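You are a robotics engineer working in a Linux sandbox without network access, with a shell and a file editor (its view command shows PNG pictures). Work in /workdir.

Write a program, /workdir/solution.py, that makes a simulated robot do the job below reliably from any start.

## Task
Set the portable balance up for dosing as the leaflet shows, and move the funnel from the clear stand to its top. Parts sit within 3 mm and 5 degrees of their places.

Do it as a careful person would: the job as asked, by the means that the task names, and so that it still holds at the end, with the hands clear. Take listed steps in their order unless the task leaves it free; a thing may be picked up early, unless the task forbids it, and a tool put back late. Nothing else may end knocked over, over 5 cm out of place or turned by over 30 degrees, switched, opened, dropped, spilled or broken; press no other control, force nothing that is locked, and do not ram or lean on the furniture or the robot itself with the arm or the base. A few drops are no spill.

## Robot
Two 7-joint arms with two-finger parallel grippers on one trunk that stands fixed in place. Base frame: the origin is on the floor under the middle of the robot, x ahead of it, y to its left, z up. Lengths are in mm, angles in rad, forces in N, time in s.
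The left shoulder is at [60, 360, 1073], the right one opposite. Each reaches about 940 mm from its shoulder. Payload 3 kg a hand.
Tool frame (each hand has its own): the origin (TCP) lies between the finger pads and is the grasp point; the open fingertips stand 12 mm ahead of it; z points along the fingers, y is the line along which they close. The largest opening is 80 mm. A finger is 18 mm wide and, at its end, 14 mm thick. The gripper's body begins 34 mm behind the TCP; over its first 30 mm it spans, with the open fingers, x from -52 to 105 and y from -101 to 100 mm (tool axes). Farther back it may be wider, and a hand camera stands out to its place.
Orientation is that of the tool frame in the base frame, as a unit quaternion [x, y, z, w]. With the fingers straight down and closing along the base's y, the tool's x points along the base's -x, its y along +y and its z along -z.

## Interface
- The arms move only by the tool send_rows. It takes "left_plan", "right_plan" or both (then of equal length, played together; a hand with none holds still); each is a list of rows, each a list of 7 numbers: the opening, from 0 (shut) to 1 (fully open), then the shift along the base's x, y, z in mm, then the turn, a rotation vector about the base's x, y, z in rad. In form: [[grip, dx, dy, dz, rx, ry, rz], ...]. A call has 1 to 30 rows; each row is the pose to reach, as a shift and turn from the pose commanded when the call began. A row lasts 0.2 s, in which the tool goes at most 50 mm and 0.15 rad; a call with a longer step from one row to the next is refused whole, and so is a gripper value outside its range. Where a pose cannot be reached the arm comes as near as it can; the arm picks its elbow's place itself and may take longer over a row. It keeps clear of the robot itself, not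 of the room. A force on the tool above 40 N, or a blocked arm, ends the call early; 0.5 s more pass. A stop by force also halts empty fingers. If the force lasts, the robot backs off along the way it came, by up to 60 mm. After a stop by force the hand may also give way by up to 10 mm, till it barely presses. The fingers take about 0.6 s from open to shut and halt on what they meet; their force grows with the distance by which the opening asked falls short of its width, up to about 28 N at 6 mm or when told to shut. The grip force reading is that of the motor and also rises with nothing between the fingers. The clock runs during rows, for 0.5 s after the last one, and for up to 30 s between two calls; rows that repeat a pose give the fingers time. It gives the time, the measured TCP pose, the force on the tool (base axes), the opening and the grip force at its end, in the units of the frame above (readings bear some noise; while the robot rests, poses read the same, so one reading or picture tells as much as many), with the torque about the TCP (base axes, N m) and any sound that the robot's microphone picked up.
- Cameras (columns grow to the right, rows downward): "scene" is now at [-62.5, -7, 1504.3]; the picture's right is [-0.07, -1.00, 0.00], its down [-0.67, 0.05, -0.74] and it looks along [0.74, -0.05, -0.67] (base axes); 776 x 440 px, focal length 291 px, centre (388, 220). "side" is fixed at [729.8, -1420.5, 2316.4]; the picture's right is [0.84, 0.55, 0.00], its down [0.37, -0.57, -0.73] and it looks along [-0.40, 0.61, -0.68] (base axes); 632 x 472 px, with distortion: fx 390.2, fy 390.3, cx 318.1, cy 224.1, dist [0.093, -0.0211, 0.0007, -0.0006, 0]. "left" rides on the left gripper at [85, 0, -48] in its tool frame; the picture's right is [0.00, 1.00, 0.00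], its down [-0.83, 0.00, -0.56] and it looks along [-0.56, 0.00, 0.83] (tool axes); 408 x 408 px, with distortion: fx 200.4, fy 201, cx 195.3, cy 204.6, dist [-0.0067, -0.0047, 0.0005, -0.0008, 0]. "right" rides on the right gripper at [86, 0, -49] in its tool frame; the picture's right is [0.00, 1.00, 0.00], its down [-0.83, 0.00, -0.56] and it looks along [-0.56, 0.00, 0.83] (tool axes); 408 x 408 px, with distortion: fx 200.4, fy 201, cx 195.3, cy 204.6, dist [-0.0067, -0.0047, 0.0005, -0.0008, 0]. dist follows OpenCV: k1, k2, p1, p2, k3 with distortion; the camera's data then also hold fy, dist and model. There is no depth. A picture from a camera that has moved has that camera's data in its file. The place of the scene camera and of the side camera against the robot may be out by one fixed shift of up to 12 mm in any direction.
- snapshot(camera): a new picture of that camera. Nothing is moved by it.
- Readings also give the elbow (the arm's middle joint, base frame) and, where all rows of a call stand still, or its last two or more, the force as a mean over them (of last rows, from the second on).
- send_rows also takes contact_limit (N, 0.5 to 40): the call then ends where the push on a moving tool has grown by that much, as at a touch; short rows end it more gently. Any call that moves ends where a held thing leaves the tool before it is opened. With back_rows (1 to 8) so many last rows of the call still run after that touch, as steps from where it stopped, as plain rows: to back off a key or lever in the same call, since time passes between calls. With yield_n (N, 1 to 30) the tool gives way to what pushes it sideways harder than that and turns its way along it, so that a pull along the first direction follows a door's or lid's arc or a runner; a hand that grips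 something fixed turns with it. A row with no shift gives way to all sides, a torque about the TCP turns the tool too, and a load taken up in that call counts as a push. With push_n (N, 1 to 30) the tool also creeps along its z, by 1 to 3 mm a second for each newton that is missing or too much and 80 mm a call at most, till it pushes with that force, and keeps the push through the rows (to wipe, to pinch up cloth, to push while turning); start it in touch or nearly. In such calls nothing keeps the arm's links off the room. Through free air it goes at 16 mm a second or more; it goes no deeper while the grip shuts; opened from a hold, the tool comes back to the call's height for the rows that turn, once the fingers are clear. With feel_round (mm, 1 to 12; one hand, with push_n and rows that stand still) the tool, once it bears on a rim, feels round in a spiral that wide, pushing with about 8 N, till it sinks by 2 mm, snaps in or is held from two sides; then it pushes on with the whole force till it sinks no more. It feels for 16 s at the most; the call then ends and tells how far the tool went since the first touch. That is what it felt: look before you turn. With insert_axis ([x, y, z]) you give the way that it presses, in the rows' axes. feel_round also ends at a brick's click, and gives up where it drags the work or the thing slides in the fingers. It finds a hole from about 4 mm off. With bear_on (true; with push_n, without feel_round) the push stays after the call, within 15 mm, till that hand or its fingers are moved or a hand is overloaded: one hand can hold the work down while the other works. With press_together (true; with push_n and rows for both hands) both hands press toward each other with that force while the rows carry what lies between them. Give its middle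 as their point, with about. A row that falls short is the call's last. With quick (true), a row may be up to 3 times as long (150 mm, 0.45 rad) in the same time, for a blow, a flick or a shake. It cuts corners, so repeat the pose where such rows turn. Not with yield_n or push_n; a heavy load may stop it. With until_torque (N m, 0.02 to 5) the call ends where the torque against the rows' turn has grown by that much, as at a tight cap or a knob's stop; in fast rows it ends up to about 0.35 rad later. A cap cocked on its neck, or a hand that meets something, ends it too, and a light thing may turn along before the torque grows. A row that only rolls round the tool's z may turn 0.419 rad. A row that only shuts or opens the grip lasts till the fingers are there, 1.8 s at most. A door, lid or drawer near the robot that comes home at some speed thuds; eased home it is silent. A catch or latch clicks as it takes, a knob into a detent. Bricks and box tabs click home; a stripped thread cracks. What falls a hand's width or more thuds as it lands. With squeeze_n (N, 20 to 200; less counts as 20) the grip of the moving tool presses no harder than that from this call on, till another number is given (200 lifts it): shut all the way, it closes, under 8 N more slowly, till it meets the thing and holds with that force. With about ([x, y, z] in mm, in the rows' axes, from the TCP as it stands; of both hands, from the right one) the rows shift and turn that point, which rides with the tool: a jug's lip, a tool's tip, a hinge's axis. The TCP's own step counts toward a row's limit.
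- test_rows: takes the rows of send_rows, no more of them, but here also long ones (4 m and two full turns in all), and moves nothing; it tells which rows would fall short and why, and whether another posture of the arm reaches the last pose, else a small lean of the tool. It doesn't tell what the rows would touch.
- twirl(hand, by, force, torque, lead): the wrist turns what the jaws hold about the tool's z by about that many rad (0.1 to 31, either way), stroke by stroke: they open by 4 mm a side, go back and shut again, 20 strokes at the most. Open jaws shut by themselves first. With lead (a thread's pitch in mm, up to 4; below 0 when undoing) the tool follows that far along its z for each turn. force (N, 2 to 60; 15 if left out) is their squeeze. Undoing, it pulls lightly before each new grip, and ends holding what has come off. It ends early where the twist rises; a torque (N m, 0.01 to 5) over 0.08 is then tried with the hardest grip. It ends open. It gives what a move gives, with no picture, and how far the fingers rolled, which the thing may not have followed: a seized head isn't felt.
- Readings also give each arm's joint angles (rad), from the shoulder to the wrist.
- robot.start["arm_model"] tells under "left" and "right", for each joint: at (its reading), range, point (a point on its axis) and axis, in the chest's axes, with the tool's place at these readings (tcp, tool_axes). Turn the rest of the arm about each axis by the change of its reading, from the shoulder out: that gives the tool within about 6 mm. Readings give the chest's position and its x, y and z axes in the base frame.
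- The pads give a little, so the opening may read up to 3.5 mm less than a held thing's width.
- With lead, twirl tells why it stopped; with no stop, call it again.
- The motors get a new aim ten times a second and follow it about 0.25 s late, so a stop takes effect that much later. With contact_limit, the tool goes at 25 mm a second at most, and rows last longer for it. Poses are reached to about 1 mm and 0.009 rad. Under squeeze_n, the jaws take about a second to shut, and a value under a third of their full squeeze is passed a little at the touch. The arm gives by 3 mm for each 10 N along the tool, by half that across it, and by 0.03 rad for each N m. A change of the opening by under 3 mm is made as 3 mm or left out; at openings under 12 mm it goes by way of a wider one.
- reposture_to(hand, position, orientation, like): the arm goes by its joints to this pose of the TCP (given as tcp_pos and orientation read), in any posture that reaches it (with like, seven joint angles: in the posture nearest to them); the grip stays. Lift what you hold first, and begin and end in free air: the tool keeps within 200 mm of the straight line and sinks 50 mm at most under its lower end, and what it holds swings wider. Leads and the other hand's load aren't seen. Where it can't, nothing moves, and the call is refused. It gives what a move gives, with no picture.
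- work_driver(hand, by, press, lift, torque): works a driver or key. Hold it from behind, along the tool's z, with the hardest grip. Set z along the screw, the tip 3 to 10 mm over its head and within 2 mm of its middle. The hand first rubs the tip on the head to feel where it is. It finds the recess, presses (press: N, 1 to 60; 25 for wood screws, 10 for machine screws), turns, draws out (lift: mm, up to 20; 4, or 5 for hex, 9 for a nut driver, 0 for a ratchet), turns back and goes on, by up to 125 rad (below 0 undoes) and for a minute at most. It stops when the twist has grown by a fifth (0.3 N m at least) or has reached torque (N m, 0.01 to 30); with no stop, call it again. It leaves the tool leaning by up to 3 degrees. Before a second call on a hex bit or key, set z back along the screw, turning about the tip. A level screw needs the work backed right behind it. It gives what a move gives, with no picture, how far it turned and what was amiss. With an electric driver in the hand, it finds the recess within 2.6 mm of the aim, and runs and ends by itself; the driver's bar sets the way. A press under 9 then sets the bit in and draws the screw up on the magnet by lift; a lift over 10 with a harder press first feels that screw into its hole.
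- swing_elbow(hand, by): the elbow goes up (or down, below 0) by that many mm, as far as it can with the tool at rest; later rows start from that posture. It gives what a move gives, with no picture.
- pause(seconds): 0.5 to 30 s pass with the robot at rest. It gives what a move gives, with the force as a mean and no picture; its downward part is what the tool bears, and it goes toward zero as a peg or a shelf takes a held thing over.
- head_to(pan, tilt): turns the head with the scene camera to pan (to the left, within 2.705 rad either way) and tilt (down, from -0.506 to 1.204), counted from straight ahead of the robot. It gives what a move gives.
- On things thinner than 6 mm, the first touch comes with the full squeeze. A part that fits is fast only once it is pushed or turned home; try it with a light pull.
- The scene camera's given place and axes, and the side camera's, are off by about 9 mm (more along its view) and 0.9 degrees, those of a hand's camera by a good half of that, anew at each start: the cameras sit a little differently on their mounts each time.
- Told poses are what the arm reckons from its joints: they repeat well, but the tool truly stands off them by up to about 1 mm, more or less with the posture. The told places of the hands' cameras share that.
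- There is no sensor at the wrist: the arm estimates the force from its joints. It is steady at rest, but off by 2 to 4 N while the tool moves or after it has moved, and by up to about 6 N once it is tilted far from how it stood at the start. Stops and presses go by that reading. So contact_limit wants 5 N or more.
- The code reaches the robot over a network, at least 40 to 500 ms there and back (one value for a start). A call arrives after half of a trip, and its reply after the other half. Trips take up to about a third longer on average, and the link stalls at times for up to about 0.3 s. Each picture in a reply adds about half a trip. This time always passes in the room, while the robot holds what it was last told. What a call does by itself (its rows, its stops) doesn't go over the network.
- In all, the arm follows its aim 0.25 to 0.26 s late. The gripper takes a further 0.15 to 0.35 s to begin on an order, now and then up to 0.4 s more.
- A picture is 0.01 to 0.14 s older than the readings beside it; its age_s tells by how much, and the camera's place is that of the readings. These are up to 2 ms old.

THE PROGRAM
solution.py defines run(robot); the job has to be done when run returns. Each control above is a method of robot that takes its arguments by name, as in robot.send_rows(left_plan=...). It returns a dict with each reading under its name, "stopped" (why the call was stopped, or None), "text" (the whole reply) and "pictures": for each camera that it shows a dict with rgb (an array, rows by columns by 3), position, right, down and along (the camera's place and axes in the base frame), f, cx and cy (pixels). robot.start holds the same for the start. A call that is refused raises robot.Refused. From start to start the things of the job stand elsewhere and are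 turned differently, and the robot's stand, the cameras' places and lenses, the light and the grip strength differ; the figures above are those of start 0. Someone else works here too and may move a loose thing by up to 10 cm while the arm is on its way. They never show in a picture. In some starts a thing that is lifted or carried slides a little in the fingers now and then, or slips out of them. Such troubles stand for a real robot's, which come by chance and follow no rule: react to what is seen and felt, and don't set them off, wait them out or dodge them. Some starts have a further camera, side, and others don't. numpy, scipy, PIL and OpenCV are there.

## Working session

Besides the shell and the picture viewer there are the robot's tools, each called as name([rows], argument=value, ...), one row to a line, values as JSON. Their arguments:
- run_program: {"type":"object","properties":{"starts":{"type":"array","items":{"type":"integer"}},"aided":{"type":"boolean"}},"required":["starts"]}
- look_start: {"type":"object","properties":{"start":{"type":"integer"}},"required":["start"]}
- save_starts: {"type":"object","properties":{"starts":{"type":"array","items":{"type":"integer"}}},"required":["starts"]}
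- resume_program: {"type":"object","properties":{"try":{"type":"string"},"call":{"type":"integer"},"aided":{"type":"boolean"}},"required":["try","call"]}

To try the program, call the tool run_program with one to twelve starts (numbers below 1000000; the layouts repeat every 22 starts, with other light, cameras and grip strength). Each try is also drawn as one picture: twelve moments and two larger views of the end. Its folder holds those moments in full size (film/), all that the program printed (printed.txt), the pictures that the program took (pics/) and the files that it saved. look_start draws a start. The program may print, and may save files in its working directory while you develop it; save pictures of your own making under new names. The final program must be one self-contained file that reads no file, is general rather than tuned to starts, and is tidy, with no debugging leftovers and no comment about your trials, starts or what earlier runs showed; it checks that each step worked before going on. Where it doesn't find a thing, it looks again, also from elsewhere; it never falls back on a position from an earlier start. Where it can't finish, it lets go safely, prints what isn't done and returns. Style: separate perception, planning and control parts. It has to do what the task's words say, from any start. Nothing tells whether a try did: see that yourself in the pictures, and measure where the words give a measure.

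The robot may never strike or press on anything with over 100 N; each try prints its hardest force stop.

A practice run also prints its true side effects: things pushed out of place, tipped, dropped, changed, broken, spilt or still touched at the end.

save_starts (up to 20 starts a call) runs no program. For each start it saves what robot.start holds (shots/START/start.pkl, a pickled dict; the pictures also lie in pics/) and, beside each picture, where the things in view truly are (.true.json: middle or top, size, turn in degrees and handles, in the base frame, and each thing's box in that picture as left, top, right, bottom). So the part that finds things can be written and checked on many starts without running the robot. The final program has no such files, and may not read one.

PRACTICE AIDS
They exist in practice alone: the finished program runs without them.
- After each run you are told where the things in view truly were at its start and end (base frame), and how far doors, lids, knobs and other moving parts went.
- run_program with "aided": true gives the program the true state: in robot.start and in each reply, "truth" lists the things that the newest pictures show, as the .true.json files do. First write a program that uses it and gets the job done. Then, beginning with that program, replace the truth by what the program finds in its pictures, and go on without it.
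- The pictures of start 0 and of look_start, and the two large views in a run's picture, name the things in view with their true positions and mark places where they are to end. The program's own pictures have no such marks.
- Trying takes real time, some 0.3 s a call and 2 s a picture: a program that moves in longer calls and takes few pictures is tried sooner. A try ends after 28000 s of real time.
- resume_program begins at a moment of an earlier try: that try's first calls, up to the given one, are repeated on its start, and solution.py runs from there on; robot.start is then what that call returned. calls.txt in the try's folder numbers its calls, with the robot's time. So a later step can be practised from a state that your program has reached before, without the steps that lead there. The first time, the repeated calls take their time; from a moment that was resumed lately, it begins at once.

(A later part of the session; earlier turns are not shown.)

resume_program(try="011_start1", call=34)

```text
start 1: the program ran to its end; ended at 222 s after 44 calls; force stops 0; side effects: none; picture: runs/013_start1/film.png
truly, at the start (base frame, mm): black vial pan middle [615.0, -124.0, 738.0], turned -93.0 degrees; dosing vial middle [635.0, -288.0, 753.0], turned -89.0 degrees; glass pane middle [684.0, 237.0, 782.0], turned 15.0 degrees; glass pane middle [695.0, 199.0, 782.0], turned 15.0 degrees; glass pane middle [705.0, 160.0, 782.0], turned 15.0 degrees; glass pane middle [716.0, 122.0, 782.0], turned 15.0 degrees; shield lid middle [879.0, 203.0, 740.0], turned -91.0 degrees; black funnel cup middle [870.0, -246.0, 810.0], turned -120.0 degrees; powder funnel middle [835.0, -306.0, 795.0], turned -120.0 degrees; pane rack middle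 [700.0, 180.0, 739.0], turned -75.0 degrees; clear stand middle [852.0, -277.0, 767.0], turned -120.0 degrees; portable balance middle [780.0, -50.0, 798.0], turned -90.0 degrees
truly, at the end (base frame, mm): black vial pan middle [615.0, -124.0, 738.0], turned -93.0 degrees; dosing vial middle [635.0, -288.0, 753.0], turned -89.0 degrees; glass pane middle [684.0, 237.0, 782.0], turned 15.0 degrees; glass pane middle [695.0, 199.0, 782.0], turned 15.0 degrees; glass pane middle [705.0, 160.0, 782.0], turned 15.0 degrees; glass pane middle [716.0, 122.0, 782.0], turned 15.0 degrees; shield lid middle [879.0, 203.0, 740.0], turned -91.0 degrees; black funnel cup middle [870.0, -246.0, 810.0], turned -120.0 degrees; powder funnel middle [835.0, -306.0, 795.0], turned -120.0 degrees; portable balance middle [742.0, -18.0, 798.0], turned -74.0 degrees; pane rack middle [700.0, 180.0, 739.0], turned -75.0 degrees; clear stand middle [852.0, -277.0, 767.0], turned -120.0 degrees; leaflet middle [1113.0, -57.0, 858.0], turned -100.0 degrees
12 True None ([3, 0, 0], 6, 14.2, 18.4) ([1, 0, 0], 7, 14.2, 15.2)
12 False row 10 (left hand): the force on the tool changed by as much as  ([-29, 6, -1], 2, 14.0, 17.5) ([-9, 9, 0], 2, 14.0, 13.5)
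12 True None ([-1, 0, -1], 8, 14.0, 17.0) ([-1, 1, 0], 3, 14.0, 13.2)
12 True None ([1, 1, 0], 6, 14.0, 13.8) ([0, -1, 0], 8, 14.0, 13.7)
12 True None ([-2, 1, -1], 8, 14.0, 18.3) ([-2, 1, 0], 5, 14.0, 17.8)
12 True None ([2, -1, 0], 8, 14.0, 13.5) ([0, -1, 0], 4, 14.0, 13.7)
12 False row 15 (left hand): the force on the tool changed by as much as  ([-19, 3, -1], 2, 14.0, 13.6) ([-7, 6, 0], 5, 14.0, 14.2)
12 True None ([-2, 0, -1], 4, 14.0, 13.3) ([-2, 2, 0], 3, 14.0, 13.9)
12 fast True None ([1, 1, 0], 10, 14.0, 12.9) ([-1, -1, 0], 4, 14.0, 17.9)
12 fast True None ([-2, 1, 0], 5, 14.0, 13.5) ([-2, 1, 0], 3, 14.0, 17.3)
12 slow True None ([2, 1, 2], 9, 14.1, 13.6) ([-1, -1, 0], 4, 14.1, 14.1)
12 slow True None ([-3, 1, 0], 8, 14.0, 13.8) ([-2, 2, 0], 5, 14.0, 16.8)
11 True None ([1, 0, 0], 11, 14.0, 22.8) ([-1, -1, 0], 2, 14.0, 22.3)
11 True None ([-2, 1, 0], 8, 14.0, 22.7) ([-1, 1, 0], 3, 14.0, 22.4)
11 True None ([2, 1, 0], 10, 14.0, 22.6) ([-1, -1, 0], 6, 14.0, 22.0)
11 False row 5 (left hand): the force on the tool changed by as much as w ([-43, 8, 0], 1, 14.0, 22.5) ([-14, 10, 0], 2, 14.0, 22.8)
11 True None ([-2, 1, 0], 11, 14.0, 22.3) ([0, 1, 0], 3, 14.0, 22.7)
13 False None ([4, 2, 4], 13, 14.2, 5.7) ([1, 0, 1], 9, 14.1, 9.3)
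13 True None ([1, 2, 1], 14, 14.3, 6.5) ([0, 0, 1], 8, 14.0, 9.4)
13 False row 6 (left hand): the held thing left the tool; the commanded p ([-41, 3, -2], 3, 12.9, 0.1) ([-14, 13, 1], 4, 14.3, 9.9)
13 False row 7 (right hand): the held thing left the tool; the commanded  ([-27, 3, 0], 2, 13.0, 0.1) ([-11, 4, 0], 2, 12.0, 0.0)
13 True None ([-1, 0, 0], 2, 12.9, 0.0) ([0, 0, 0], 2, 12.0, 0.0)
13 True None ([1, -1, 0], 7, 13.3, 1.1) ([1, -3, 0], 10, 13.0, 0.2)
13 True None ([0, -1, 0], 1, 12.9, 0.0) ([0, 0, 0], 2, 13.0, 0.0)
```

```bash
cd /workdir && ls && wc -l src/*.py dev/*.py
```

```text
__pycache__
dev
pics
runs
shots
solution.py
src
start0
truth.py
v
   137 src/a_geometry.py
   101 src/b_shapes_core.py
   130 src/c_shapes.py
   140 src/d_perception_core.py
   154 src/e_fit.py
   132 src/e_scene.py
    82 src/f_planning_core.py
   196 src/f_planning_more.py
    86 src/g_control.py
   256 src/h_job.py
    14 dev/crop.py
     9 dev/ev.py
     1 dev/lax.py
    46 dev/lib0.py
    36 dev/m1.py
    36 dev/m2.py
    48 dev/m3.py
    80 dev/metro.py
    14 dev/mont.py
    55 dev/off.py
    22 dev/t_cal.py
    18 dev/t_plan.py
     9 dev/t_search.py
    13 dev/t_vial.py
    77 dev/trace.py
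    29 dev/vis.py
    22 dev/x_slide.py
    15 dev/x_survey.py
  1958 total
```

```bash
cd /workdir && cat src/a_geometry.py src/b_shapes_core.py src/c_shapes.py
```

```text
"""Sets a portable balance up for dosing, in the order of its leaflet.

The pan goes on the spindle, the vial into the pan, the four panes between the posts, the lid on
the posts, the black cup into the lid's collar and the funnel into the cup.

The file has five parts: geometry, the shapes of the things, perception, planning and control,
followed by the job itself. Lengths are in mm, angles in degrees and forces in N. A pose is a 4 x 4
matrix in the robot's base frame.
"""
import functools
import itertools
from dataclasses import dataclass

import cv2
import numpy as np
from scipy.linalg import block_diag
from scipy.ndimage import gaussian_filter1d, maximum_filter
from scipy.spatial import ConvexHull
from scipy.spatial.transform import Rotation

# ======================================================================================
# Geometry
# ======================================================================================

X, Y, Z = np.eye(3)


def unit(v):
    v = np.asarray(v, float)
    return v / np.maximum(np.linalg.norm(v, axis=-1, keepdims=True), 1e-12)


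def turn(axis, degrees):
    return Rotation.from_rotvec(np.radians(degrees) * unit(axis)).as_matrix()


def rotvec(rotation):
    return Rotation.from_matrix(rotation).as_rotvec()


def frame(position=(0, 0, 0), rotation=np.eye(3)):
    pose = np.eye(4)
    pose[:3, :3], pose[:3, 3] = rotation, position
    return pose


def upright(position, yaw=0.0):
    return frame(position, turn(Z, yaw))


def inverse(pose):
    return frame(-pose[:3, :3].T @ pose[:3, 3], pose[:3, :3].T)


def apply(pose, points):
    return np.asarray(points, float) @ pose[:3, :3].T + pose[:3, 3]


def shifted(pose, by):
    return frame(pose[:3, 3] + by, pose[:3, :3])


def raised(pose, by):
    return shifted(pose, by * Z)


def nudged(pose, twist):
    """The pose shifted by twist[:3] and turned about its origin by twist[3:] (rad), in its own axes."""
    return pose @ frame(twist[:3], Rotation.from_rotvec(twist[3:]).as_matrix())


def twist_between(pose, other):
    step = inverse(pose) @ other
    return np.r_[step[:3, 3], rotvec(step[:3, :3])]


def yaw_of(pose):
    return np.degrees(np.arctan2(pose[1, 0], pose[0, 0]))


def lean_of(pose):
    return np.degrees(np.arccos(np.clip(pose[2, 2], -1, 1)))


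def wrap(degrees, period=360.0):
    return (degrees + period / 2) % period - period / 2


def distance(pose, other):
    return np.linalg.norm(pose[:3, 3] - other[:3, 3])


class Solid:
    """A convex body, given by its corners."""

    def __init__(self, corners):
        self.corners = np.asarray(corners, float)
        self.hull = ConvexHull(self.corners)
        planes = np.unique(self.hull.equations.round(4), axis=0)
        self.normals, self.offsets = planes[:, :3], planes[:, 3]
        self.centre = (self.corners.min(0) + self.corners.max(0)) / 2
        self.radius = np.linalg.norm(self.corners - self.centre, axis=1).max()

    def gap(self, points):
        """A lower bound of each point's distance from the body; below zero inside it."""
        return (points @ self.normals.T + self.offsets).max(axis=1)

    def cuts(self, starts, ends, grown=0.0):
        """Whether each line from start to end passes through the body, grown on all sides."""
        a = starts @ self.normals.T + self.offsets - grown
        b = ends @ self.normals.T + self.offsets - grown
        crossing = a / np.where(a == b, 1e-12, a - b)
        enter = np.where((a > 0) & (b <= 0), crossing, 0).max(axis=1)
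        leave = np.where((a <= 0) & (b > 0), crossing, 1).min(axis=1)
        return (enter < leave) & ~((a > 0) & (b > 0)).any(axis=1)

    def skin(self):
        """Points all over the surface."""
        spacing, points = np.clip(self.radius / 14, 5, 14), []
        for a, b, c in self.corners[self.hull.simplices]:
            n = int(2 * max(map(np.linalg.norm, (a - b, b - c, c - a))) / spacing) + 1
            i, j = np.nonzero(np.add.outer(np.arange(n + 1), np.arange(n + 1)) <= n)
            points.append(a + np.outer(i / n, b - a) + np.outer(j / n, c - a))
        points = np.vstack([self.corners] + points)
        _, first = np.unique(np.floor(points / spacing), axis=0, return_index=True)
        return points[first]


def box(xs, ys, zs):
    return Solid(list(itertools.product(xs, ys, zs)))


def drum(*profile):
    """A convex solid of revolution about z; the profile lists (radius, height)."""
    angles = np.linspace(0, 2 * np.pi, 16, endpoint=False)
    return Solid([(r * np.cos(a), r * np.sin(a), z) for r, z in profile for a in angles])


# ======================================================================================
# Shapes
# ======================================================================================

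# What sets an edge off in a picture: any change, or the thing's being darker, lighter,
# greener or redder than what lies beside it.
ANY, DARK, LIGHT, GREEN, RED = range(5)

EDGE = np.dtype([("point", float, 3), ("tangent", float, 3), ("outward", float, 3),
                 ("faces", float, (2, 3)), ("cue", int), ("width", float), ("outline", bool)])
EDGE_SPACING = 3.0


def edge_points(points, tangent, outward, faces, cue, width, outline):
    edges = np.zeros(len(points), EDGE)
    edges["point"], edges["tangent"], edges["outward"] = points, unit(tangent), unit(outward)
    edges["faces"][:, 0], edges["faces"][:, 1] = faces
    edges["cue"], edges["width"], edges["outline"] = cue, width, outline
    return edges


def along(a, b):
    a, b = np.asarray(a, float), np.asarray(b, float)
    n = max(1, round(np.linalg.norm(b - a) / EDGE_SPACING))
    return a + np.outer((np.arange(n) + 0.5) / n, b - a), b - a


def corner(a, b, face, other_face, cue):
    """A straight edge between two faces, which counts where it is part of the outline."""
    return edge_points(*along(a, b), np.add(face, other_face), (face, other_face), cue, 0, True)


def border(a, b, face, outward, cue):
    """The straight border of a patch on a face."""
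    return edge_points(*along(a, b), outward, (face, face), cue, 0, False)


def stripe(a, b, face, width, cue):
    """A narrow straight line on a face, or in free air if the face is zero."""
    return edge_points(*along(a, b), Z, (face, face), cue, width, False)


def ring(radius, height, face, cue, width=0.0, outline=False, inward=False):
    """A circle about z on a level face (1 up, -1 down, 0 in glass)."""
    angles = np.linspace(0, 2 * np.pi, round(2 * np.pi * radius / 2.0), endpoint=False)
    radial = np.c_[np.cos(angles), np.sin(angles), 0 * angles]
    outward = radial + face * Z if outline else -radial if inward else radial
    return edge_points(radius * radial + height * Z, np.cross(Z, radial), outward,
                       (face * Z, radial if outline else face * Z), cue, width, outline)


def wall_outline(low, high, cue, eye):
    """The two lines along which the eye grazes a round wall between two (radius, height) points."""
    (r0, z0), (r1, z1) = low, high
    grazing = (r0 + (eye[2] - z0) * (r1 - r0) / (z1 - z0)) / max(np.hypot(eye[0], eye[1]), 1e-6)
    if abs(grazing) > 0.97:
        return []
    lines = []
    for sign in (1, -1):
        angle = np.arctan2(eye[1], eye[0]) + sign * np.arccos(grazing)
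        radial = np.array([np.cos(angle), np.sin(angle), 0])
        lines.append(border(r0 * radial + z0 * Z, r1 * radial + z1 * Z, 0 * Z, radial, cue))
    return lines


class Shape:
    """What a thing looks like and the room that it takes, in its own frame (z up from its foot).

    The marks are the few level edges by which it is sought from above. It looks the same after a
    turn by the period, which is zero for a round thing."""

    def __init__(self, name, solids, edges=(), walls=(), marks=(), opaque=True, period=360):
        self.name, self.solids, self.walls = name, solids, walls
        self.edges, self.marks = (np.concatenate([np.zeros(0, EDGE), *e]) for e in (edges, marks))
        self.opaque, self.period = opaque, period
        self.corners = np.vstack([solid.corners for solid in solids])
        self.height = self.corners[:, 2].max()
        self.centres = np.array([solid.centre for solid in solids])
        self.radii = np.array([solid.radius for solid in solids])

    def edges_seen_from(self, eye):
        edges = np.concatenate([self.edges] + [line for wall in self.walls
                                               for line in wall_outline(*wall, eye)])
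        sight = unit(eye - edges["point"])
        facing = np.einsum("nfk,nk->nf", edges["faces"], sight)
        in_air = ~edges["faces"].any(axis=(1, 2))
        on_outline = (facing.max(axis=1) > 0) & (facing.min(axis=1) < 0)
        edges = edges[np.where(edges["outline"], on_outline, in_air | (facing[:, 0] > 0.2))]
        if self.opaque and len(edges):
            sight = unit(eye - edges["point"])
            starts = edges["point"] + 1.0 * sight
            behind = edges["point"] + 1.5 * edges["outward"] - 2.0 * sight
            hidden = np.zeros(len(edges), bool)
            for solid in self.solids:
                hidden |= solid.cuts(starts, eye[None], -0.4)
                if not self.period:
                    hidden |= edges["outline"] & solid.cuts(behind, behind - 100 * sight)
            edges = edges[~hidden]
        return edges
SIDES = ((X, Y), (Y, -X), (-X, -Y), (-Y, X))
DECK, POST_TOP, POST_INNER, POST_OUTER, SLOT = 45.7, 146.0, 49.2, 63.2, 57.1
PANE_FOOT_IN_RACK, PANE_PITCH = 8.0, 40.0


def balance_shape():
    """The origin lies under the spindle, and the display is on the side of -x."""
    body = [(x, k * y, z) for k in (-1, 1) for x, y, z in
            ((-136, 76, 0), (76, 76, 0), (-136, 74, 19), (76, 76, 25), (-76, 70, 43), (-68, 70, DECK),
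             (70, 70, DECK))]
    solids, edges = [Solid(body)], []
    faces = ((POST_OUTER, 1), (POST_INNER, -1))
    for u, v in SIDES:
        solids.append(Solid([a * u + b * v + z * Z for a, _ in faces for b, _ in faces
                             for z in (DECK, POST_TOP)]))
        for (a, out_a), (b, out_b) in itertools.product(faces, faces):
            foot = a * u + b * v
            edges.append(corner(foot + (DECK + 2) * Z, foot + (POST_TOP - 3) * Z, out_a * u, out_b * v, DARK))
        for p, q in ((u, v), (v, u)):
            foot = SLOT * p + POST_INNER * q
            edges.append(stripe(foot + (DECK + 4) * Z, foot + (POST_TOP - 8) * Z, -q, 4, DARK))
    tray = [border(47.2 * u - 40 * v + DECK * Z, 47.2 * u + 40 * v + DECK * Z, Z, u, DARK) for u, v in SIDES]
    high, low, left, right = np.array([-86.95, 0, 39.65]), np.array([-112.35, 0, 29.7]), 57.3 * Y, -13.3 * Y
    up = unit(high - low)
    sides = ((high + left, high + right, up), (low + left, low + right, -up),
             (high + left, low + left, Y), (high + right, low + right, -Y))
    display = [border(a, b, np.cross(up, Y), outward, DARK) for a, b, outward in sides]
    green = [border((a - 2 * outward) * (1, 1, 0) + 35 * Z, (b - 2 * outward) * (1, 1, 0) + 35 * Z, Z,
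                    outward, GREEN) for a, b, outward in sides]
    return Shape("balance", solids, edges + tray + display + [ring(12.8, 47, 1, ANY)], marks=green + tray)


def pan_shape():
    return Shape("pan", [drum((28, 0), (28, 13)), drum((16.5, 13), (16.5, 26))],
                 [ring(27.65, 0.6, -1, DARK, outline=True), ring(27.65, 12.7, 1, DARK, outline=True),
                  ring(15.9, 26, 1, DARK, outline=True)],
                 [((27.65, 2), (27.65, 12), DARK), ((16.2, 15), (16.2, 25), DARK)],
                 [ring(28.5, 7, 1, DARK)], period=0)


def vial_shape():
    rim = ring(8.75, 57.3, 1, LIGHT, width=2.5)
    return Shape("vial", [drum((12.4, 0), (12.4, 39), (9.5, 57))],
                 [rim, ring(12.3, 19.8, -1, RED, outline=True)],
                 [((12.1, 3), (12.1, 17), GREEN), ((12.5, 21), (12.5, 34), ANY), ((11.8, 39), (8.8, 47), GREEN)],
                 [rim], opaque=False, period=0)


def pane_shape():
    """The pane spans x and z, and its green band is at the top."""
    top = [stripe((-51, 0, 96.9), (51, 0, 96.9), 0 * Z, 3.5, GREEN)]
    ends = [border((k * 53.25, -1, 96.9), (k * 53.25, 1, 96.9), 0 * Z, k * X, GREEN) for k in (-1, 1)]
    sides = [stripe((k * 52.8, 0, 22), (k * 52.8, 0, 92), 0 * Z, 3, GREEN) for k in (-1, 1)]
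    return Shape("pane", [box((-53, 53), (-1.5, 1.5), (0, 98))], top + 3 * ends + sides,
                 marks=top + 3 * ends, opaque=False, period=180)


def lid_shape():
    lines, edges = [], [ring(24.5, 28.9, 1, LIGHT), ring(17.4, 28.9, 1, DARK)]
    for u, v in SIDES:
        middle, rim = 59.15 * u + 12.8 * Z, 67.9 * u + 12.8 * Z
        lines.append(stripe(middle - 50 * v, middle + 50 * v, Z, 3.5, RED))
        edges.append(corner(rim - 66 * v, rim + 66 * v, Z, u, ANY))
    return Shape("lid", [box((-68, 68), (-68, 68), (0, 12.8)), drum((24.5, 13), (24.5, 29))],
                 lines + edges, marks=lines, period=90)


def cup_shape():
    return Shape("cup", [drum((17, 0), (17, 20)), drum((24, 20), (24, 42))],
                 [ring(23.75, 42, 1, DARK, outline=True), ring(23.75, 20, -1, DARK, outline=True),
                  ring(16.5, 0.8, -1, DARK, outline=True)],
                 [((23.75, 21), (23.75, 41), DARK), ((16.85, 4), (16.85, 19), DARK)],
                 [ring(25, 32, 1, DARK)], period=0)


def funnel_shape():
    rim = ring(27.1, 91.8, 1, LIGHT, width=2.0)
    return Shape("funnel", [drum((4.2, 0), (4.2, 44)), drum((4.2, 44), (26, 80), (28, 92))], [rim],
                 [((4.1, 2), (4.1, 38), GREEN), ((5, 47), (21.1, 76), GREEN)], [rim], opaque=False, period=0)


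@functools.cache
def hand_shape(opening, whole=True):
    """The gripper in the tool frame: whole, or only those parts that its own camera can see."""
    body = [(j * x, k * 102, z) for x, z in ((14, -34), (24, -45), (31, -75), (31, -126))
            for j in (-1, 1) for k in (-1, 1)]
    solids = [Solid(body)]
    if whole:
        solids += [box((-52, -28), (-16, 16), (-92, -52)), box((70, 105), (-16, 16), (-70, -34)),
                   box((28, 70), (-6, 6), (-62, -48)), drum((52, -126), (52, -280))]
    for k in (-1, 1):
        for sections in (((9, 0, 14, 12), (9, 0, 15, -6)), ((9, 5, 16, -6), (11, 9, 27, -34))):
            solids.append(Solid([(j * x, k * (opening / 2 + y), z) for x, *ys, z in sections
                                 for j in (-1, 1) for y in ys]))
    return Shape("hand", solids)


BALANCE, PAN, VIAL, PANE = balance_shape(), pan_shape(), vial_shape(), pane_shape()
LID, CUP, FUNNEL = lid_shape(), cup_shape(), funnel_shape()
RACK = Shape("rack", [box((-42, 42), (-84, 84), (0, 28))], opaque=False)
STAND = Shape("stand", [box((-72, 72), (-38, 38), (0, 84))], opaque=False)
FOREARM = Shape("forearm", [drum((45, -60), (75, -25), (70, 400))])

BENCH = Shape("bench", [box((450, 1400), (-1200, 1200), (-200, 0))], opaque=False)
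BACK_OF_BENCH = Shape("back of the bench", [box((1020, 1400), (-1200, 1200), (0, 400))], opaque=False)

# The height of each thing's foot over the bench while it waits for its turn.
WAITING_HEIGHT = {BALANCE: 0, PAN: 0, VIAL: 0, PANE: PANE_FOOT_IN_RACK, LID: 0, CUP: 64, FUNNEL: 24}


@dataclass(eq=False)
class Seat:
    """A part's place on its holder. It enters from straight above, over the given depth."""
    name: str
    part: Shape
    holder: Shape
    pose: np.ndarray
    depth: float


SEATS = [Seat("the pan on the spindle", PAN, BALANCE, upright((0, 0, 49)), 10),
         Seat("the vial in the pan", VIAL, PAN, upright((0, 0, 13)), 13),
         *[Seat(f"the {name} pane in its slots", PANE, BALANCE,
                upright((0, 0, DECK), yaw) @ upright((SLOT, 0, 0), 90), POST_TOP - DECK)
           for name, yaw in (("back", 0), ("right", -90), ("front", 180), ("left", 90))],
         Seat("the lid on the posts", LID, BALANCE, upright((0, 0, 138)), 8),
         Seat("the cup in the lid's collar", CUP, LID, upright((0, 0, 9.5)), 20),
         Seat("the funnel in the cup", FUNNEL, CUP, upright((0, 0, -30)), 72)]
```

```bash
cd /workdir && cat src/d_perception_core.py src/e_fit.py src/e_scene.py
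```

```text
# ======================================================================================
# Perception
# ======================================================================================

@dataclass(eq=False)
class Thing:
    shape: Shape
    pose: np.ndarray

    @property
    def position(self):
        return self.pose[:3, 3]

    def hides(self, points, eye, grown):
        local = inverse(self.pose)
        points, eye = apply(local, points), apply(local, eye[None])
        hidden = np.zeros(len(points), bool)
        for solid in self.shape.solids:
            hidden |= solid.cuts(points, eye, grown)
        return hidden


class View:
    """A picture, the camera that took it and what stood in its way."""

    def __init__(self, camera, picture, mount, blockers=()):
        self.camera, self.blockers = camera, list(blockers)
        axes = np.array([picture[k] for k in ("right", "down", "along")], float).T
        self.told = frame(picture["position"], Rotation.from_matrix(axes).as_matrix())
        self.pose = self.told @ mount
        self.focal = np.array([picture["f"], picture.get("fy", picture["f"])], float)
        self.middle = np.array([picture["cx"], picture["cy"]], float)
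        self.lens = np.array(picture.get("dist", np.zeros(5)), float)
        rgb = np.asarray(picture["rgb"], np.float32)[..., :3]
        self.size = np.array(rgb.shape[1::-1])
        self.rgb = rgb / self.white_point(rgb)

    @staticmethod
    def white_point(rgb):
        """The colour of the bright, plain surfaces that fill most of a picture."""
        pixels = rgb[::3, ::3].reshape(-1, 3)
        brightness = pixels.sum(axis=1)
        low, high = np.percentile(brightness, (50, 90))
        return np.median(pixels[(brightness >= low) & (brightness <= high)], axis=0).clip(20)

    @property
    def eye(self):
        return self.pose[:3, 3]

    def project(self, points):
        """Pixels of points in the base frame, and their depths."""
        local = (points - self.eye) @ self.pose[:3, :3]
        depth = local[..., 2]
        x, y = np.moveaxis((local[..., :2] / np.maximum(depth, 1.0)[..., None]).clip(-2, 2), -1, 0)
        k1, k2, p1, p2, k3 = self.lens
        r2 = x * x + y * y
        radial = 1 + r2 * (k1 + r2 * (k2 + r2 * k3))
        flat = np.stack([x * radial + 2 * p1 * x * y + p2 * (r2 + 2 * x * x),
                         y * radial + 2 * p2 * x * y + p1 * (r2 + 2 * y * y)], axis=-1)
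        return flat * self.focal + self.middle, depth

    def shows(self, pixels, depth, margin=3):
        return (depth > 20) & (pixels > margin).all(-1) & (pixels < self.size - 1 - margin).all(-1)

    def clear(self, points, others=()):
        """Whether each point is in the picture with nothing opaque before it."""
        seen = self.shows(*self.project(points))
        for things, grown in ((self.blockers, 2.5), (others, -0.5)):
            for thing in things:
                if thing.shape.opaque and seen.any():
                    seen[seen] = ~thing.hides(points[seen], self.eye, grown)
        return seen

    def edges_of(self, thing, others=()):
        """The thing's edges that this view should show, in the base frame."""
        edges = thing.shape.edges_seen_from(apply(inverse(thing.pose), self.eye))
        edges["point"] = apply(thing.pose, edges["point"])
        for key in ("tangent", "outward"):
            edges[key] = edges[key] @ thing.pose[:3, :3].T
        return edges[self.clear(edges["point"], [o for o in others if o is not thing])]

    def across(self, edges):
        """For each edge point: its pixel, the outward normal in the picture, how far the pixel moves
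        along that normal for a step of the point, and the pixels for each mm along the edge."""
        pixels, _ = self.project(edges["point"])
        slope = (self.project(edges["point"][:, None] + 0.01 * np.eye(3))[0] - pixels[:, None]) / 0.01
        tangent = np.einsum("nk,nkc->nc", edges["tangent"], slope)
        normal = unit(tangent[:, ::-1] * (1, -1))
        gradient = np.einsum("nkc,nc->nk", slope, normal)
        sign = np.where((gradient * edges["outward"]).sum(axis=1) < 0, -1, 1)[:, None]
        return pixels, normal * sign, gradient * sign, np.linalg.norm(tangent, axis=1)

    def sample(self, pixels):
        pixels = pixels.astype(np.float32)
        return cv2.remap(self.rgb, pixels[..., 0], pixels[..., 1], cv2.INTER_LINEAR,
                         borderMode=cv2.BORDER_REPLICATE)


# For each cue, the mix of red, green and blue that is high on the thing's side of an edge.
CUE_MIX = np.array([[0, 0, 0], [-1 / 3] * 3, [1 / 3] * 3, [-1.2, 1.2, 0], [1, -1, 0]])
PROFILE_STEP = 0.5
FAINTEST_EDGE = 0.007


def edge_responses(view, edges, pixels, normals, scale, reach):
    """How well the picture matches each edge point at offsets along its normal, up to reach pixels."""
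    half_width = np.maximum(edges["width"] * scale / 2, 1.0) / PROFILE_STEP
    n = int(reach / PROFILE_STEP)
    pad = int(half_width.max()) + 6
    offsets = np.arange(-n - pad, n + pad + 1) * PROFILE_STEP
    line = pixels[:, None] + offsets[:, None] * normals[:, None]
    sideways = (normals[:, ::-1] * (1, -1))[:, None]
    profile = sum(view.sample(line + k * sideways) for k in (-1, 0, 1)) / 3
    slope = gaussian_filter1d(profile, 0.7 / PROFILE_STEP, axis=1, order=1) / PROFILE_STEP
    fall = -np.einsum("nsc,nc->ns", slope, CUE_MIX[edges["cue"]])
    fall = np.where((edges["cue"] == ANY)[:, None], np.sqrt((slope ** 2).mean(axis=2)), fall)
    index = np.arange(pad, pad + 2 * n + 1)[None]
    half = np.round(half_width).astype(int)[:, None]
    ridge = (np.take_along_axis(fall, index + half, 1) - np.take_along_axis(fall, index - half, 1)) / 2
    return offsets[index[0]], np.where((edges["width"] > 0)[:, None], ridge, fall[:, index[0]])


def match_edges(view, edges, tolerance):
    """Seeks each edge point in the picture, within some tolerance (pixels) of its expected place.

    Gives the offsets found (nan for none), their weights, and the gradients of View.across."""
    pixels, normals, gradient, stretch = view.across(edges)
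    offsets, response = edge_responses(view, edges, pixels, normals,
                                       np.linalg.norm(gradient, axis=1), 2 * tolerance + 1.5)
    before, at, after = response[:, :-2], response[:, 1:-1], response[:, 2:]
    peak = (at > before) & (at >= after) & (at > FAINTEST_EDGE)
    merit = np.where(peak, at * np.exp(-0.5 * (offsets[1:-1] / tolerance) ** 2), 0)
    best = (np.arange(len(edges)), merit.argmax(axis=1))
    before, at, after = before[best], at[best], after[best]
    fine = 0.5 * (before - after) / np.minimum(before - 2 * at + after, -1e-9)
    found = np.where(peak[best], offsets[1:-1][best[1]] + PROFILE_STEP * fine, np.nan)
    firmness = at.clip(1e-6) ** 2 / (at.clip(1e-6) ** 2 + (2.5 * FAINTEST_EDGE) ** 2)
    return found, firmness * np.minimum(stretch, 1.0), gradient


def slack(shift, turn_by, pivot=np.eye(4)):
    """How far a pose may be off: shifts along and turns about the axes of a pivot in the thing's own
    frame. The result is the covariance of the thing's twist."""
    axes = pivot[:3, :3]
    lever = np.block([[axes, np.cross(pivot[:3, 3], axes.T).T], [0 * axes, axes]])
    spread = lever * np.r_[np.broadcast_to(shift, 3), np.radians(np.broadcast_to(turn_by, 3))]
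    return spread @ spread.T


ON_BENCH = slack((8, 8, 0.05), (0.01, 0.01, 8))
VIEW_SLACK = slack(0.6, 0.1)
MOUNT_SLACK = slack((5, 5, 8), 0.6)
BENCH_SLACK = 15.0
COARSE_TO_FINE = (6, 4, 2.5, 1.5, 1, 0.5)


def pixel_slopes(pose, points, gradient):
    """How each edge point's pixel moves along its normal when the pose is nudged."""
    gradient = gradient @ pose[:3, :3]
    return np.c_[gradient, np.cross(apply(inverse(pose), points), gradient)]


def pixel_tolerance(view, thing, tolerance):
    return float(np.clip(tolerance * view.focal[0] / distance(view.pose, thing.pose), 1, 12))


def fit(views, slacks, others=(), tolerances=COARSE_TO_FINE, loose_views=False, mounts=None):
    """Moves the things, each within about its slack, till their edges lie on those in the pictures.

    Loose views may give a little, too. With mounts, these and the height of the
    bench are fitted as well, and the result is how much higher the bench is than it was taken to be."""
    things = list(slacks)
    scene = things + [other for other in others if other not in slacks]
    priors = {thing: (thing.pose, slacks[thing]) for thing in things}
    if loose_views:
        priors.update({view: (np.eye(4), VIEW_SLACK) for view in views})
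    if mounts:
        priors.update({camera: (np.eye(4), MOUNT_SLACK) for camera in mounts})
    columns = {key: slice(6 * i, 6 * i + 6) for i, key in enumerate(priors)}
    stiffness = block_diag(*[np.linalg.inv(given) for _, given in priors.values()], BENCH_SLACK ** -2)
    state = np.zeros(len(stiffness))
    view_poses = {view: view.told if mounts else view.pose for view in views}

    def current(key):
        return nudged(priors[key][0], state[columns[key]]) if key in priors else np.eye(4)

    def update():
        for thing in things:
            thing.pose = raised(current(thing), state[-1])
        for view in views:
            view.pose = view_poses[view] @ current(view.camera) @ current(view)

    for camera in mounts or ():
        state[columns[camera]] = twist_between(np.eye(4), mounts[camera])
    for tolerance in tolerances:
        blocks = []
        for view, thing in itertools.product(views, things):
            edges = view.edges_of(thing, scene)
            if len(edges) < 6:
                continue
            pixels = pixel_tolerance(view, thing, tolerance)
            found, weight, gradient = match_edges(view, edges, pixels)
            slopes = np.zeros((len(edges), len(state)))
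            slopes[:, columns[thing]] = pixel_slopes(thing.pose, edges["point"], gradient)
            for key in {view, view.camera} & set(priors):
                slopes[:, columns[key]] = -pixel_slopes(view.pose, edges["point"], gradient)
            slopes[:, -1] = gradient[:, 2] if mounts else 0
            seen = np.isfinite(found)
            blocks.append((slopes[seen], found[seen], weight[seen], np.full(seen.sum(), 0.6 * pixels)))
        if not blocks:
            break
        slopes, found, weight, scatter = map(np.concatenate, zip(*blocks))
        step = np.zeros(len(state))
        for loose in (3, 1.5, 1, 1):
            weighted = slopes.T * (weight / (1 + ((found - slopes @ step) / (loose * scatter)) ** 2))
            step = np.linalg.solve(weighted @ slopes + stiffness, weighted @ found - stiffness @ state)
        state += step
        update()
    for camera in mounts or ():
        mounts[camera] = current(camera)
    return state[-1]


def support(views, thing, others=()):
    """The share of the thing's edges that the pictures show just where they should be."""
    matched, expected = 0.0, 0.0
    for view in views:
        edges = view.edges_of(thing, others)
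        if len(edges):
            pixels = pixel_tolerance(view, thing, 0.7)
            found, weight, _ = match_edges(view, edges, pixels)
            matched += np.nansum(weight * np.exp(-(found / pixels) ** 2))
            expected += np.minimum(view.across(edges)[3], 1).sum()
    return matched / (expected + 10)


MAP_STEP = 2.0
DIRECTIONS = 16
CLEAR_CONTRAST = 0.05


def mark_maps(views, grid, cue, width, tolerance):
    """For each direction, a map of how plainly the views show a mark on the level grid of points."""
    total, count = np.zeros((DIRECTIONS, *grid.shape[:2]), np.float32), 0.5
    window = np.ones((2 * round(tolerance / MAP_STEP) + 1,) * 2, np.uint8)
    for view in views:
        coarse = grid[::4, ::4]
        seen = view.clear(coarse.reshape(-1, 3)).reshape(coarse.shape[:2]).astype(np.float32)
        seen = cv2.resize(cv2.erode(seen, np.ones((3, 3))), grid.shape[1::-1], interpolation=cv2.INTER_NEAREST)
        image = cv2.GaussianBlur(view.sample(view.project(grid)[0]) @ CUE_MIX[cue].astype(np.float32), (0, 0), 0.6)

        def beside(angle):
            offset = (width / 2 + 3) / MAP_STEP * np.array([np.sin(angle), np.cos(angle)])
            return cv2.warpAffine(image, np.c_[np.eye(2), -offset], image.shape[::-1],
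                                  borderMode=cv2.BORDER_REPLICATE)

        around = [beside(2 * np.pi * k / DIRECTIONS) for k in range(DIRECTIONS)]
        for k in range(DIRECTIONS):
            out, left, back, right = (around[(k + i * DIRECTIONS // 4) % DIRECTIONS] for i in range(4))
            contrast = image - np.maximum(out, back) if width else back - out
            contrast = np.maximum(contrast - 0.7 * np.abs(left - right), 0)
            total[k] += seen * cv2.dilate(contrast / (contrast + CLEAR_CONTRAST), window)
        count = count + seen
    return total / count


def search(views, shape, foot, area, tolerance, most=5):
    """The likeliest upright poses of the shape, with its foot at that height and within the area
    (least and greatest x and y). Its marks may lie off by the tolerance."""
    pad = int(np.hypot(*shape.marks["point"][:, :2].T).max() / MAP_STEP) + 2
    xs, ys = (np.arange(low - pad * MAP_STEP, high + pad * MAP_STEP, MAP_STEP) for low, high in area)
    yaws = np.arange(0, shape.period or 1, 4.0)
    size = len(xs) - 2 * pad, len(ys) - 2 * pad
    scores = np.zeros((len(yaws), *size), np.float32)
    kinds = np.c_[shape.marks["point"][:, 2], shape.marks["cue"], shape.marks["width"]].round(1)
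    for kind in np.unique(kinds, axis=0):
        marks = shape.marks[(kinds == kind).all(axis=1)]
        marks = marks[::len(marks) // 48 + 1]
        grid = np.stack(np.meshgrid(xs, ys, [foot + kind[0]], indexing="ij"), axis=-1)[:, :, 0]
        maps = mark_maps(views, grid, int(kind[1]), kind[2], tolerance)
        normals = np.cross(marks["tangent"], Z) if kind[2] else marks["outward"]
        for score, yaw in zip(scores, yaws):
            cells = np.round(apply(upright((0, 0, 0), yaw), marks["point"])[:, :2] / MAP_STEP).astype(int) + pad
            angles = np.degrees(np.arctan2(normals[:, 1], normals[:, 0])) + yaw
            for (i, j), k in zip(cells, np.round(angles * DIRECTIONS / 360).astype(int) % DIRECTIONS):
                score += maps[k, i:i + size[0], j:j + size[1]] / len(marks)
    best = cv2.GaussianBlur(scores.max(axis=0), (0, 0), 1.0)
    peaks = np.argwhere(best == maximum_filter(best, size=15))
    peaks = sorted(peaks, key=lambda peak: -best[tuple(peak)])[:most]
    return [upright((xs[i + pad], ys[j + pad], foot), yaws[scores[:, i, j].argmax()]) for i, j in peaks]


USUAL_BENCH_HEIGHT = 725.0
WORK_AREA = ((540, 1010), (-520, 420))
HOW_MANY = {BALANCE: 1, LID: 1, PANE: 4, PAN: 1, CUP: 1, FUNNEL: 1, VIAL: 1}
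# The support that a thing needs to count as seen; glass shows fewer of its edges.
ENOUGH_SUPPORT = {BALANCE: 0.45, LID: 0.5, PANE: 0.35, PAN: 0.5, CUP: 0.5, FUNNEL: 0.3, VIAL: 0.28}


class Scene:
    """What is known of the bench and the things on it, and of how the cameras sit on the hands."""

    def __init__(self):
        self.bench = USUAL_BENCH_HEIGHT
        self.mounts = {"left": np.eye(4), "right": np.eye(4)}
        self.waiting = {shape: [] for shape in HOW_MANY}
        self.seated = {}
        self.stores = {}

    @property
    def balance(self):
        return self.waiting[BALANCE][0]

    @property
    def things(self):
        return [*itertools.chain(*self.waiting.values()), *self.seated.values()]

    def obstacles(self, *left_out):
        furniture = [Thing(shape, frame(self.bench * Z)) for shape in (BENCH, BACK_OF_BENCH)]
        return [thing for thing in self.things if thing not in left_out] + furniture + list(self.stores.values())

    def holder_of(self, seat):
        return next(thing for thing in (self.balance, *self.seated.values()) if thing.shape is seat.holder)

    def place_of(self, seat):
        return self.holder_of(seat).pose @ seat.pose

    def missing(self):
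        return [shape for shape, count in HOW_MANY.items() if len(self.waiting[shape]) < count]

    def calibrate(self, views):
        """Fits the cameras' mounts and the bench's height to the things that are easy to see."""
        for view in views:
            view.pose = view.told @ self.mounts[view.camera]
        plain = [Thing(shape, pose) for shape in (BALANCE, LID, PANE, PAN, CUP) for pose in
                 search(views, shape, self.bench + WAITING_HEIGHT[shape], WORK_AREA, 4, HOW_MANY[shape])]
        for tolerances in ((8, 6, 4, 3, 2), (2, 1.5, 1, 1)):
            self.bench += fit(views, dict.fromkeys(plain, ON_BENCH), (), tolerances, True, self.mounts)
            plain = [thing for thing in plain if self.is_seen(views, thing, plain)]

    def is_seen(self, views, thing, others=None):
        return support(views, thing, others or self.things) >= ENOUGH_SUPPORT[thing.shape]

    def seek(self, views, shape, count):
        """Searches the whole work area for that many waiting things of the shape."""
        others = [thing for thing in self.things if thing not in self.waiting[shape]]
        found = [Thing(shape, pose) for pose in
                 search(views, shape, self.bench + WAITING_HEIGHT[shape], WORK_AREA, 1.5, count + 7)]
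        for thing in found:
            fit(views, {thing: ON_BENCH}, others, (4, 2.5, 1.5, 1, 0.5))
        rated = sorted(((support(views, thing, others), i) for i, thing in enumerate(found)), reverse=True)
        kept = []
        for rating, i in rated:
            apart = all(distance(found[i].pose, thing.pose) > PANE_PITCH / 2 for thing in kept)
            if rating >= ENOUGH_SUPPORT[shape] and apart:
                kept.append(found[i])
        if len(kept) < count:
            return False
        if shape is BALANCE and self.waiting[BALANCE]:
            self.move_balance(kept[0].pose)
        else:
            self.waiting[shape] = kept[:count]
        self.place_stores()
        return True

    def confirm(self, views, thing):
        """Refines a waiting thing's pose, if the views show it about where it was."""
        trial = Thing(thing.shape, thing.pose)
        others = [other for other in self.things if other is not thing]
        fit(views, {trial: ON_BENCH}, others)
        if distance(trial.pose, thing.pose) > 8 or not self.is_seen(views, trial, others):
            return False
        if thing is self.balance:
            self.move_balance(trial.pose)
        thing.pose = trial.pose
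        return True

    def move_balance(self, pose):
        step = pose @ inverse(self.balance.pose)
        for thing in (self.balance, *self.seated.values()):
            thing.pose = step @ thing.pose

    def place_stores(self):
        """Infers the rack from the panes in it, and the stand from the cup and the funnel."""
        panes, pair = self.waiting[PANE], self.waiting[CUP] + self.waiting[FUNNEL]
        if len(panes) == HOW_MANY[PANE]:
            x, y, _ = np.mean([pane.position for pane in panes], axis=0)
            self.stores[RACK] = Thing(RACK, upright((x, y, self.bench), yaw_of(panes[0].pose)))
        if len(pair) == 2:
            (x, y, _), line = (pair[0].position + pair[1].position) / 2, pair[0].position - pair[1].position
            self.stores[STAND] = Thing(STAND, upright((x, y, self.bench), np.degrees(np.arctan2(line[1], line[0]))))

    def measure_held(self, views, load, tool, seat):
        """Fits the held part together with its holder, so that the errors common to both drop out."""
        part, holder = load.thing, self.holder_of(seat)
        part.pose = tool @ load.in_hand
        slacks = {self.balance: slack((1.5, 1.5, 0.3), (0.1, 0.1, 1)),
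                  part: slack((3, 0.8, 3), (0.3, 1.0, 0.3), inverse(load.in_hand))}
        slacks.setdefault(holder, slack((1.5, 1.5, 0.7), (0.2, 0.2, 1)))
        before = self.balance.pose
        fit(views, slacks, self.things, loose_views=True)
        self.balance.pose = upright((*self.balance.position[:2], before[2, 3]), yaw_of(self.balance.pose))
        load.in_hand = inverse(tool) @ part.pose
        return self.is_seen(views, part) and self.is_seen(views, holder)

    def measure_seated(self, views, part, seat):
        """How far a part that was let go lies from its seat, in mm and degrees; None if it isn't there."""
        part.pose = nearest_like(part.shape, self.place_of(seat), part.pose)
        middle = frame(part.shape.height / 2 * Z)
        fit(views, {self.balance: slack((1.5, 1.5, 0.05), (0.01, 0.01, 1)), part: slack(3, 3, middle)},
            self.things, loose_views=True)
        if not self.is_seen(views, part):
            return None
        miss = twist_between(nearest_like(part.shape, self.place_of(seat), part.pose) @ middle, part.pose @ middle)
        return np.linalg.norm(miss[:3]), np.degrees(np.linalg.norm(miss[3:]))


def nearest_like(shape, place, pose):
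    """Of the poses in which the shape fills the place alike, the one that is turned most like the pose."""
    relative = place[:3, :3].T @ pose[:3, :3]
    spin = np.degrees(np.arctan2(relative[1, 0] - relative[0, 1], relative[0, 0] + relative[1, 1]))
    return place @ upright((0, 0, 0), spin - wrap(spin, shape.period) if shape.period else spin)
```

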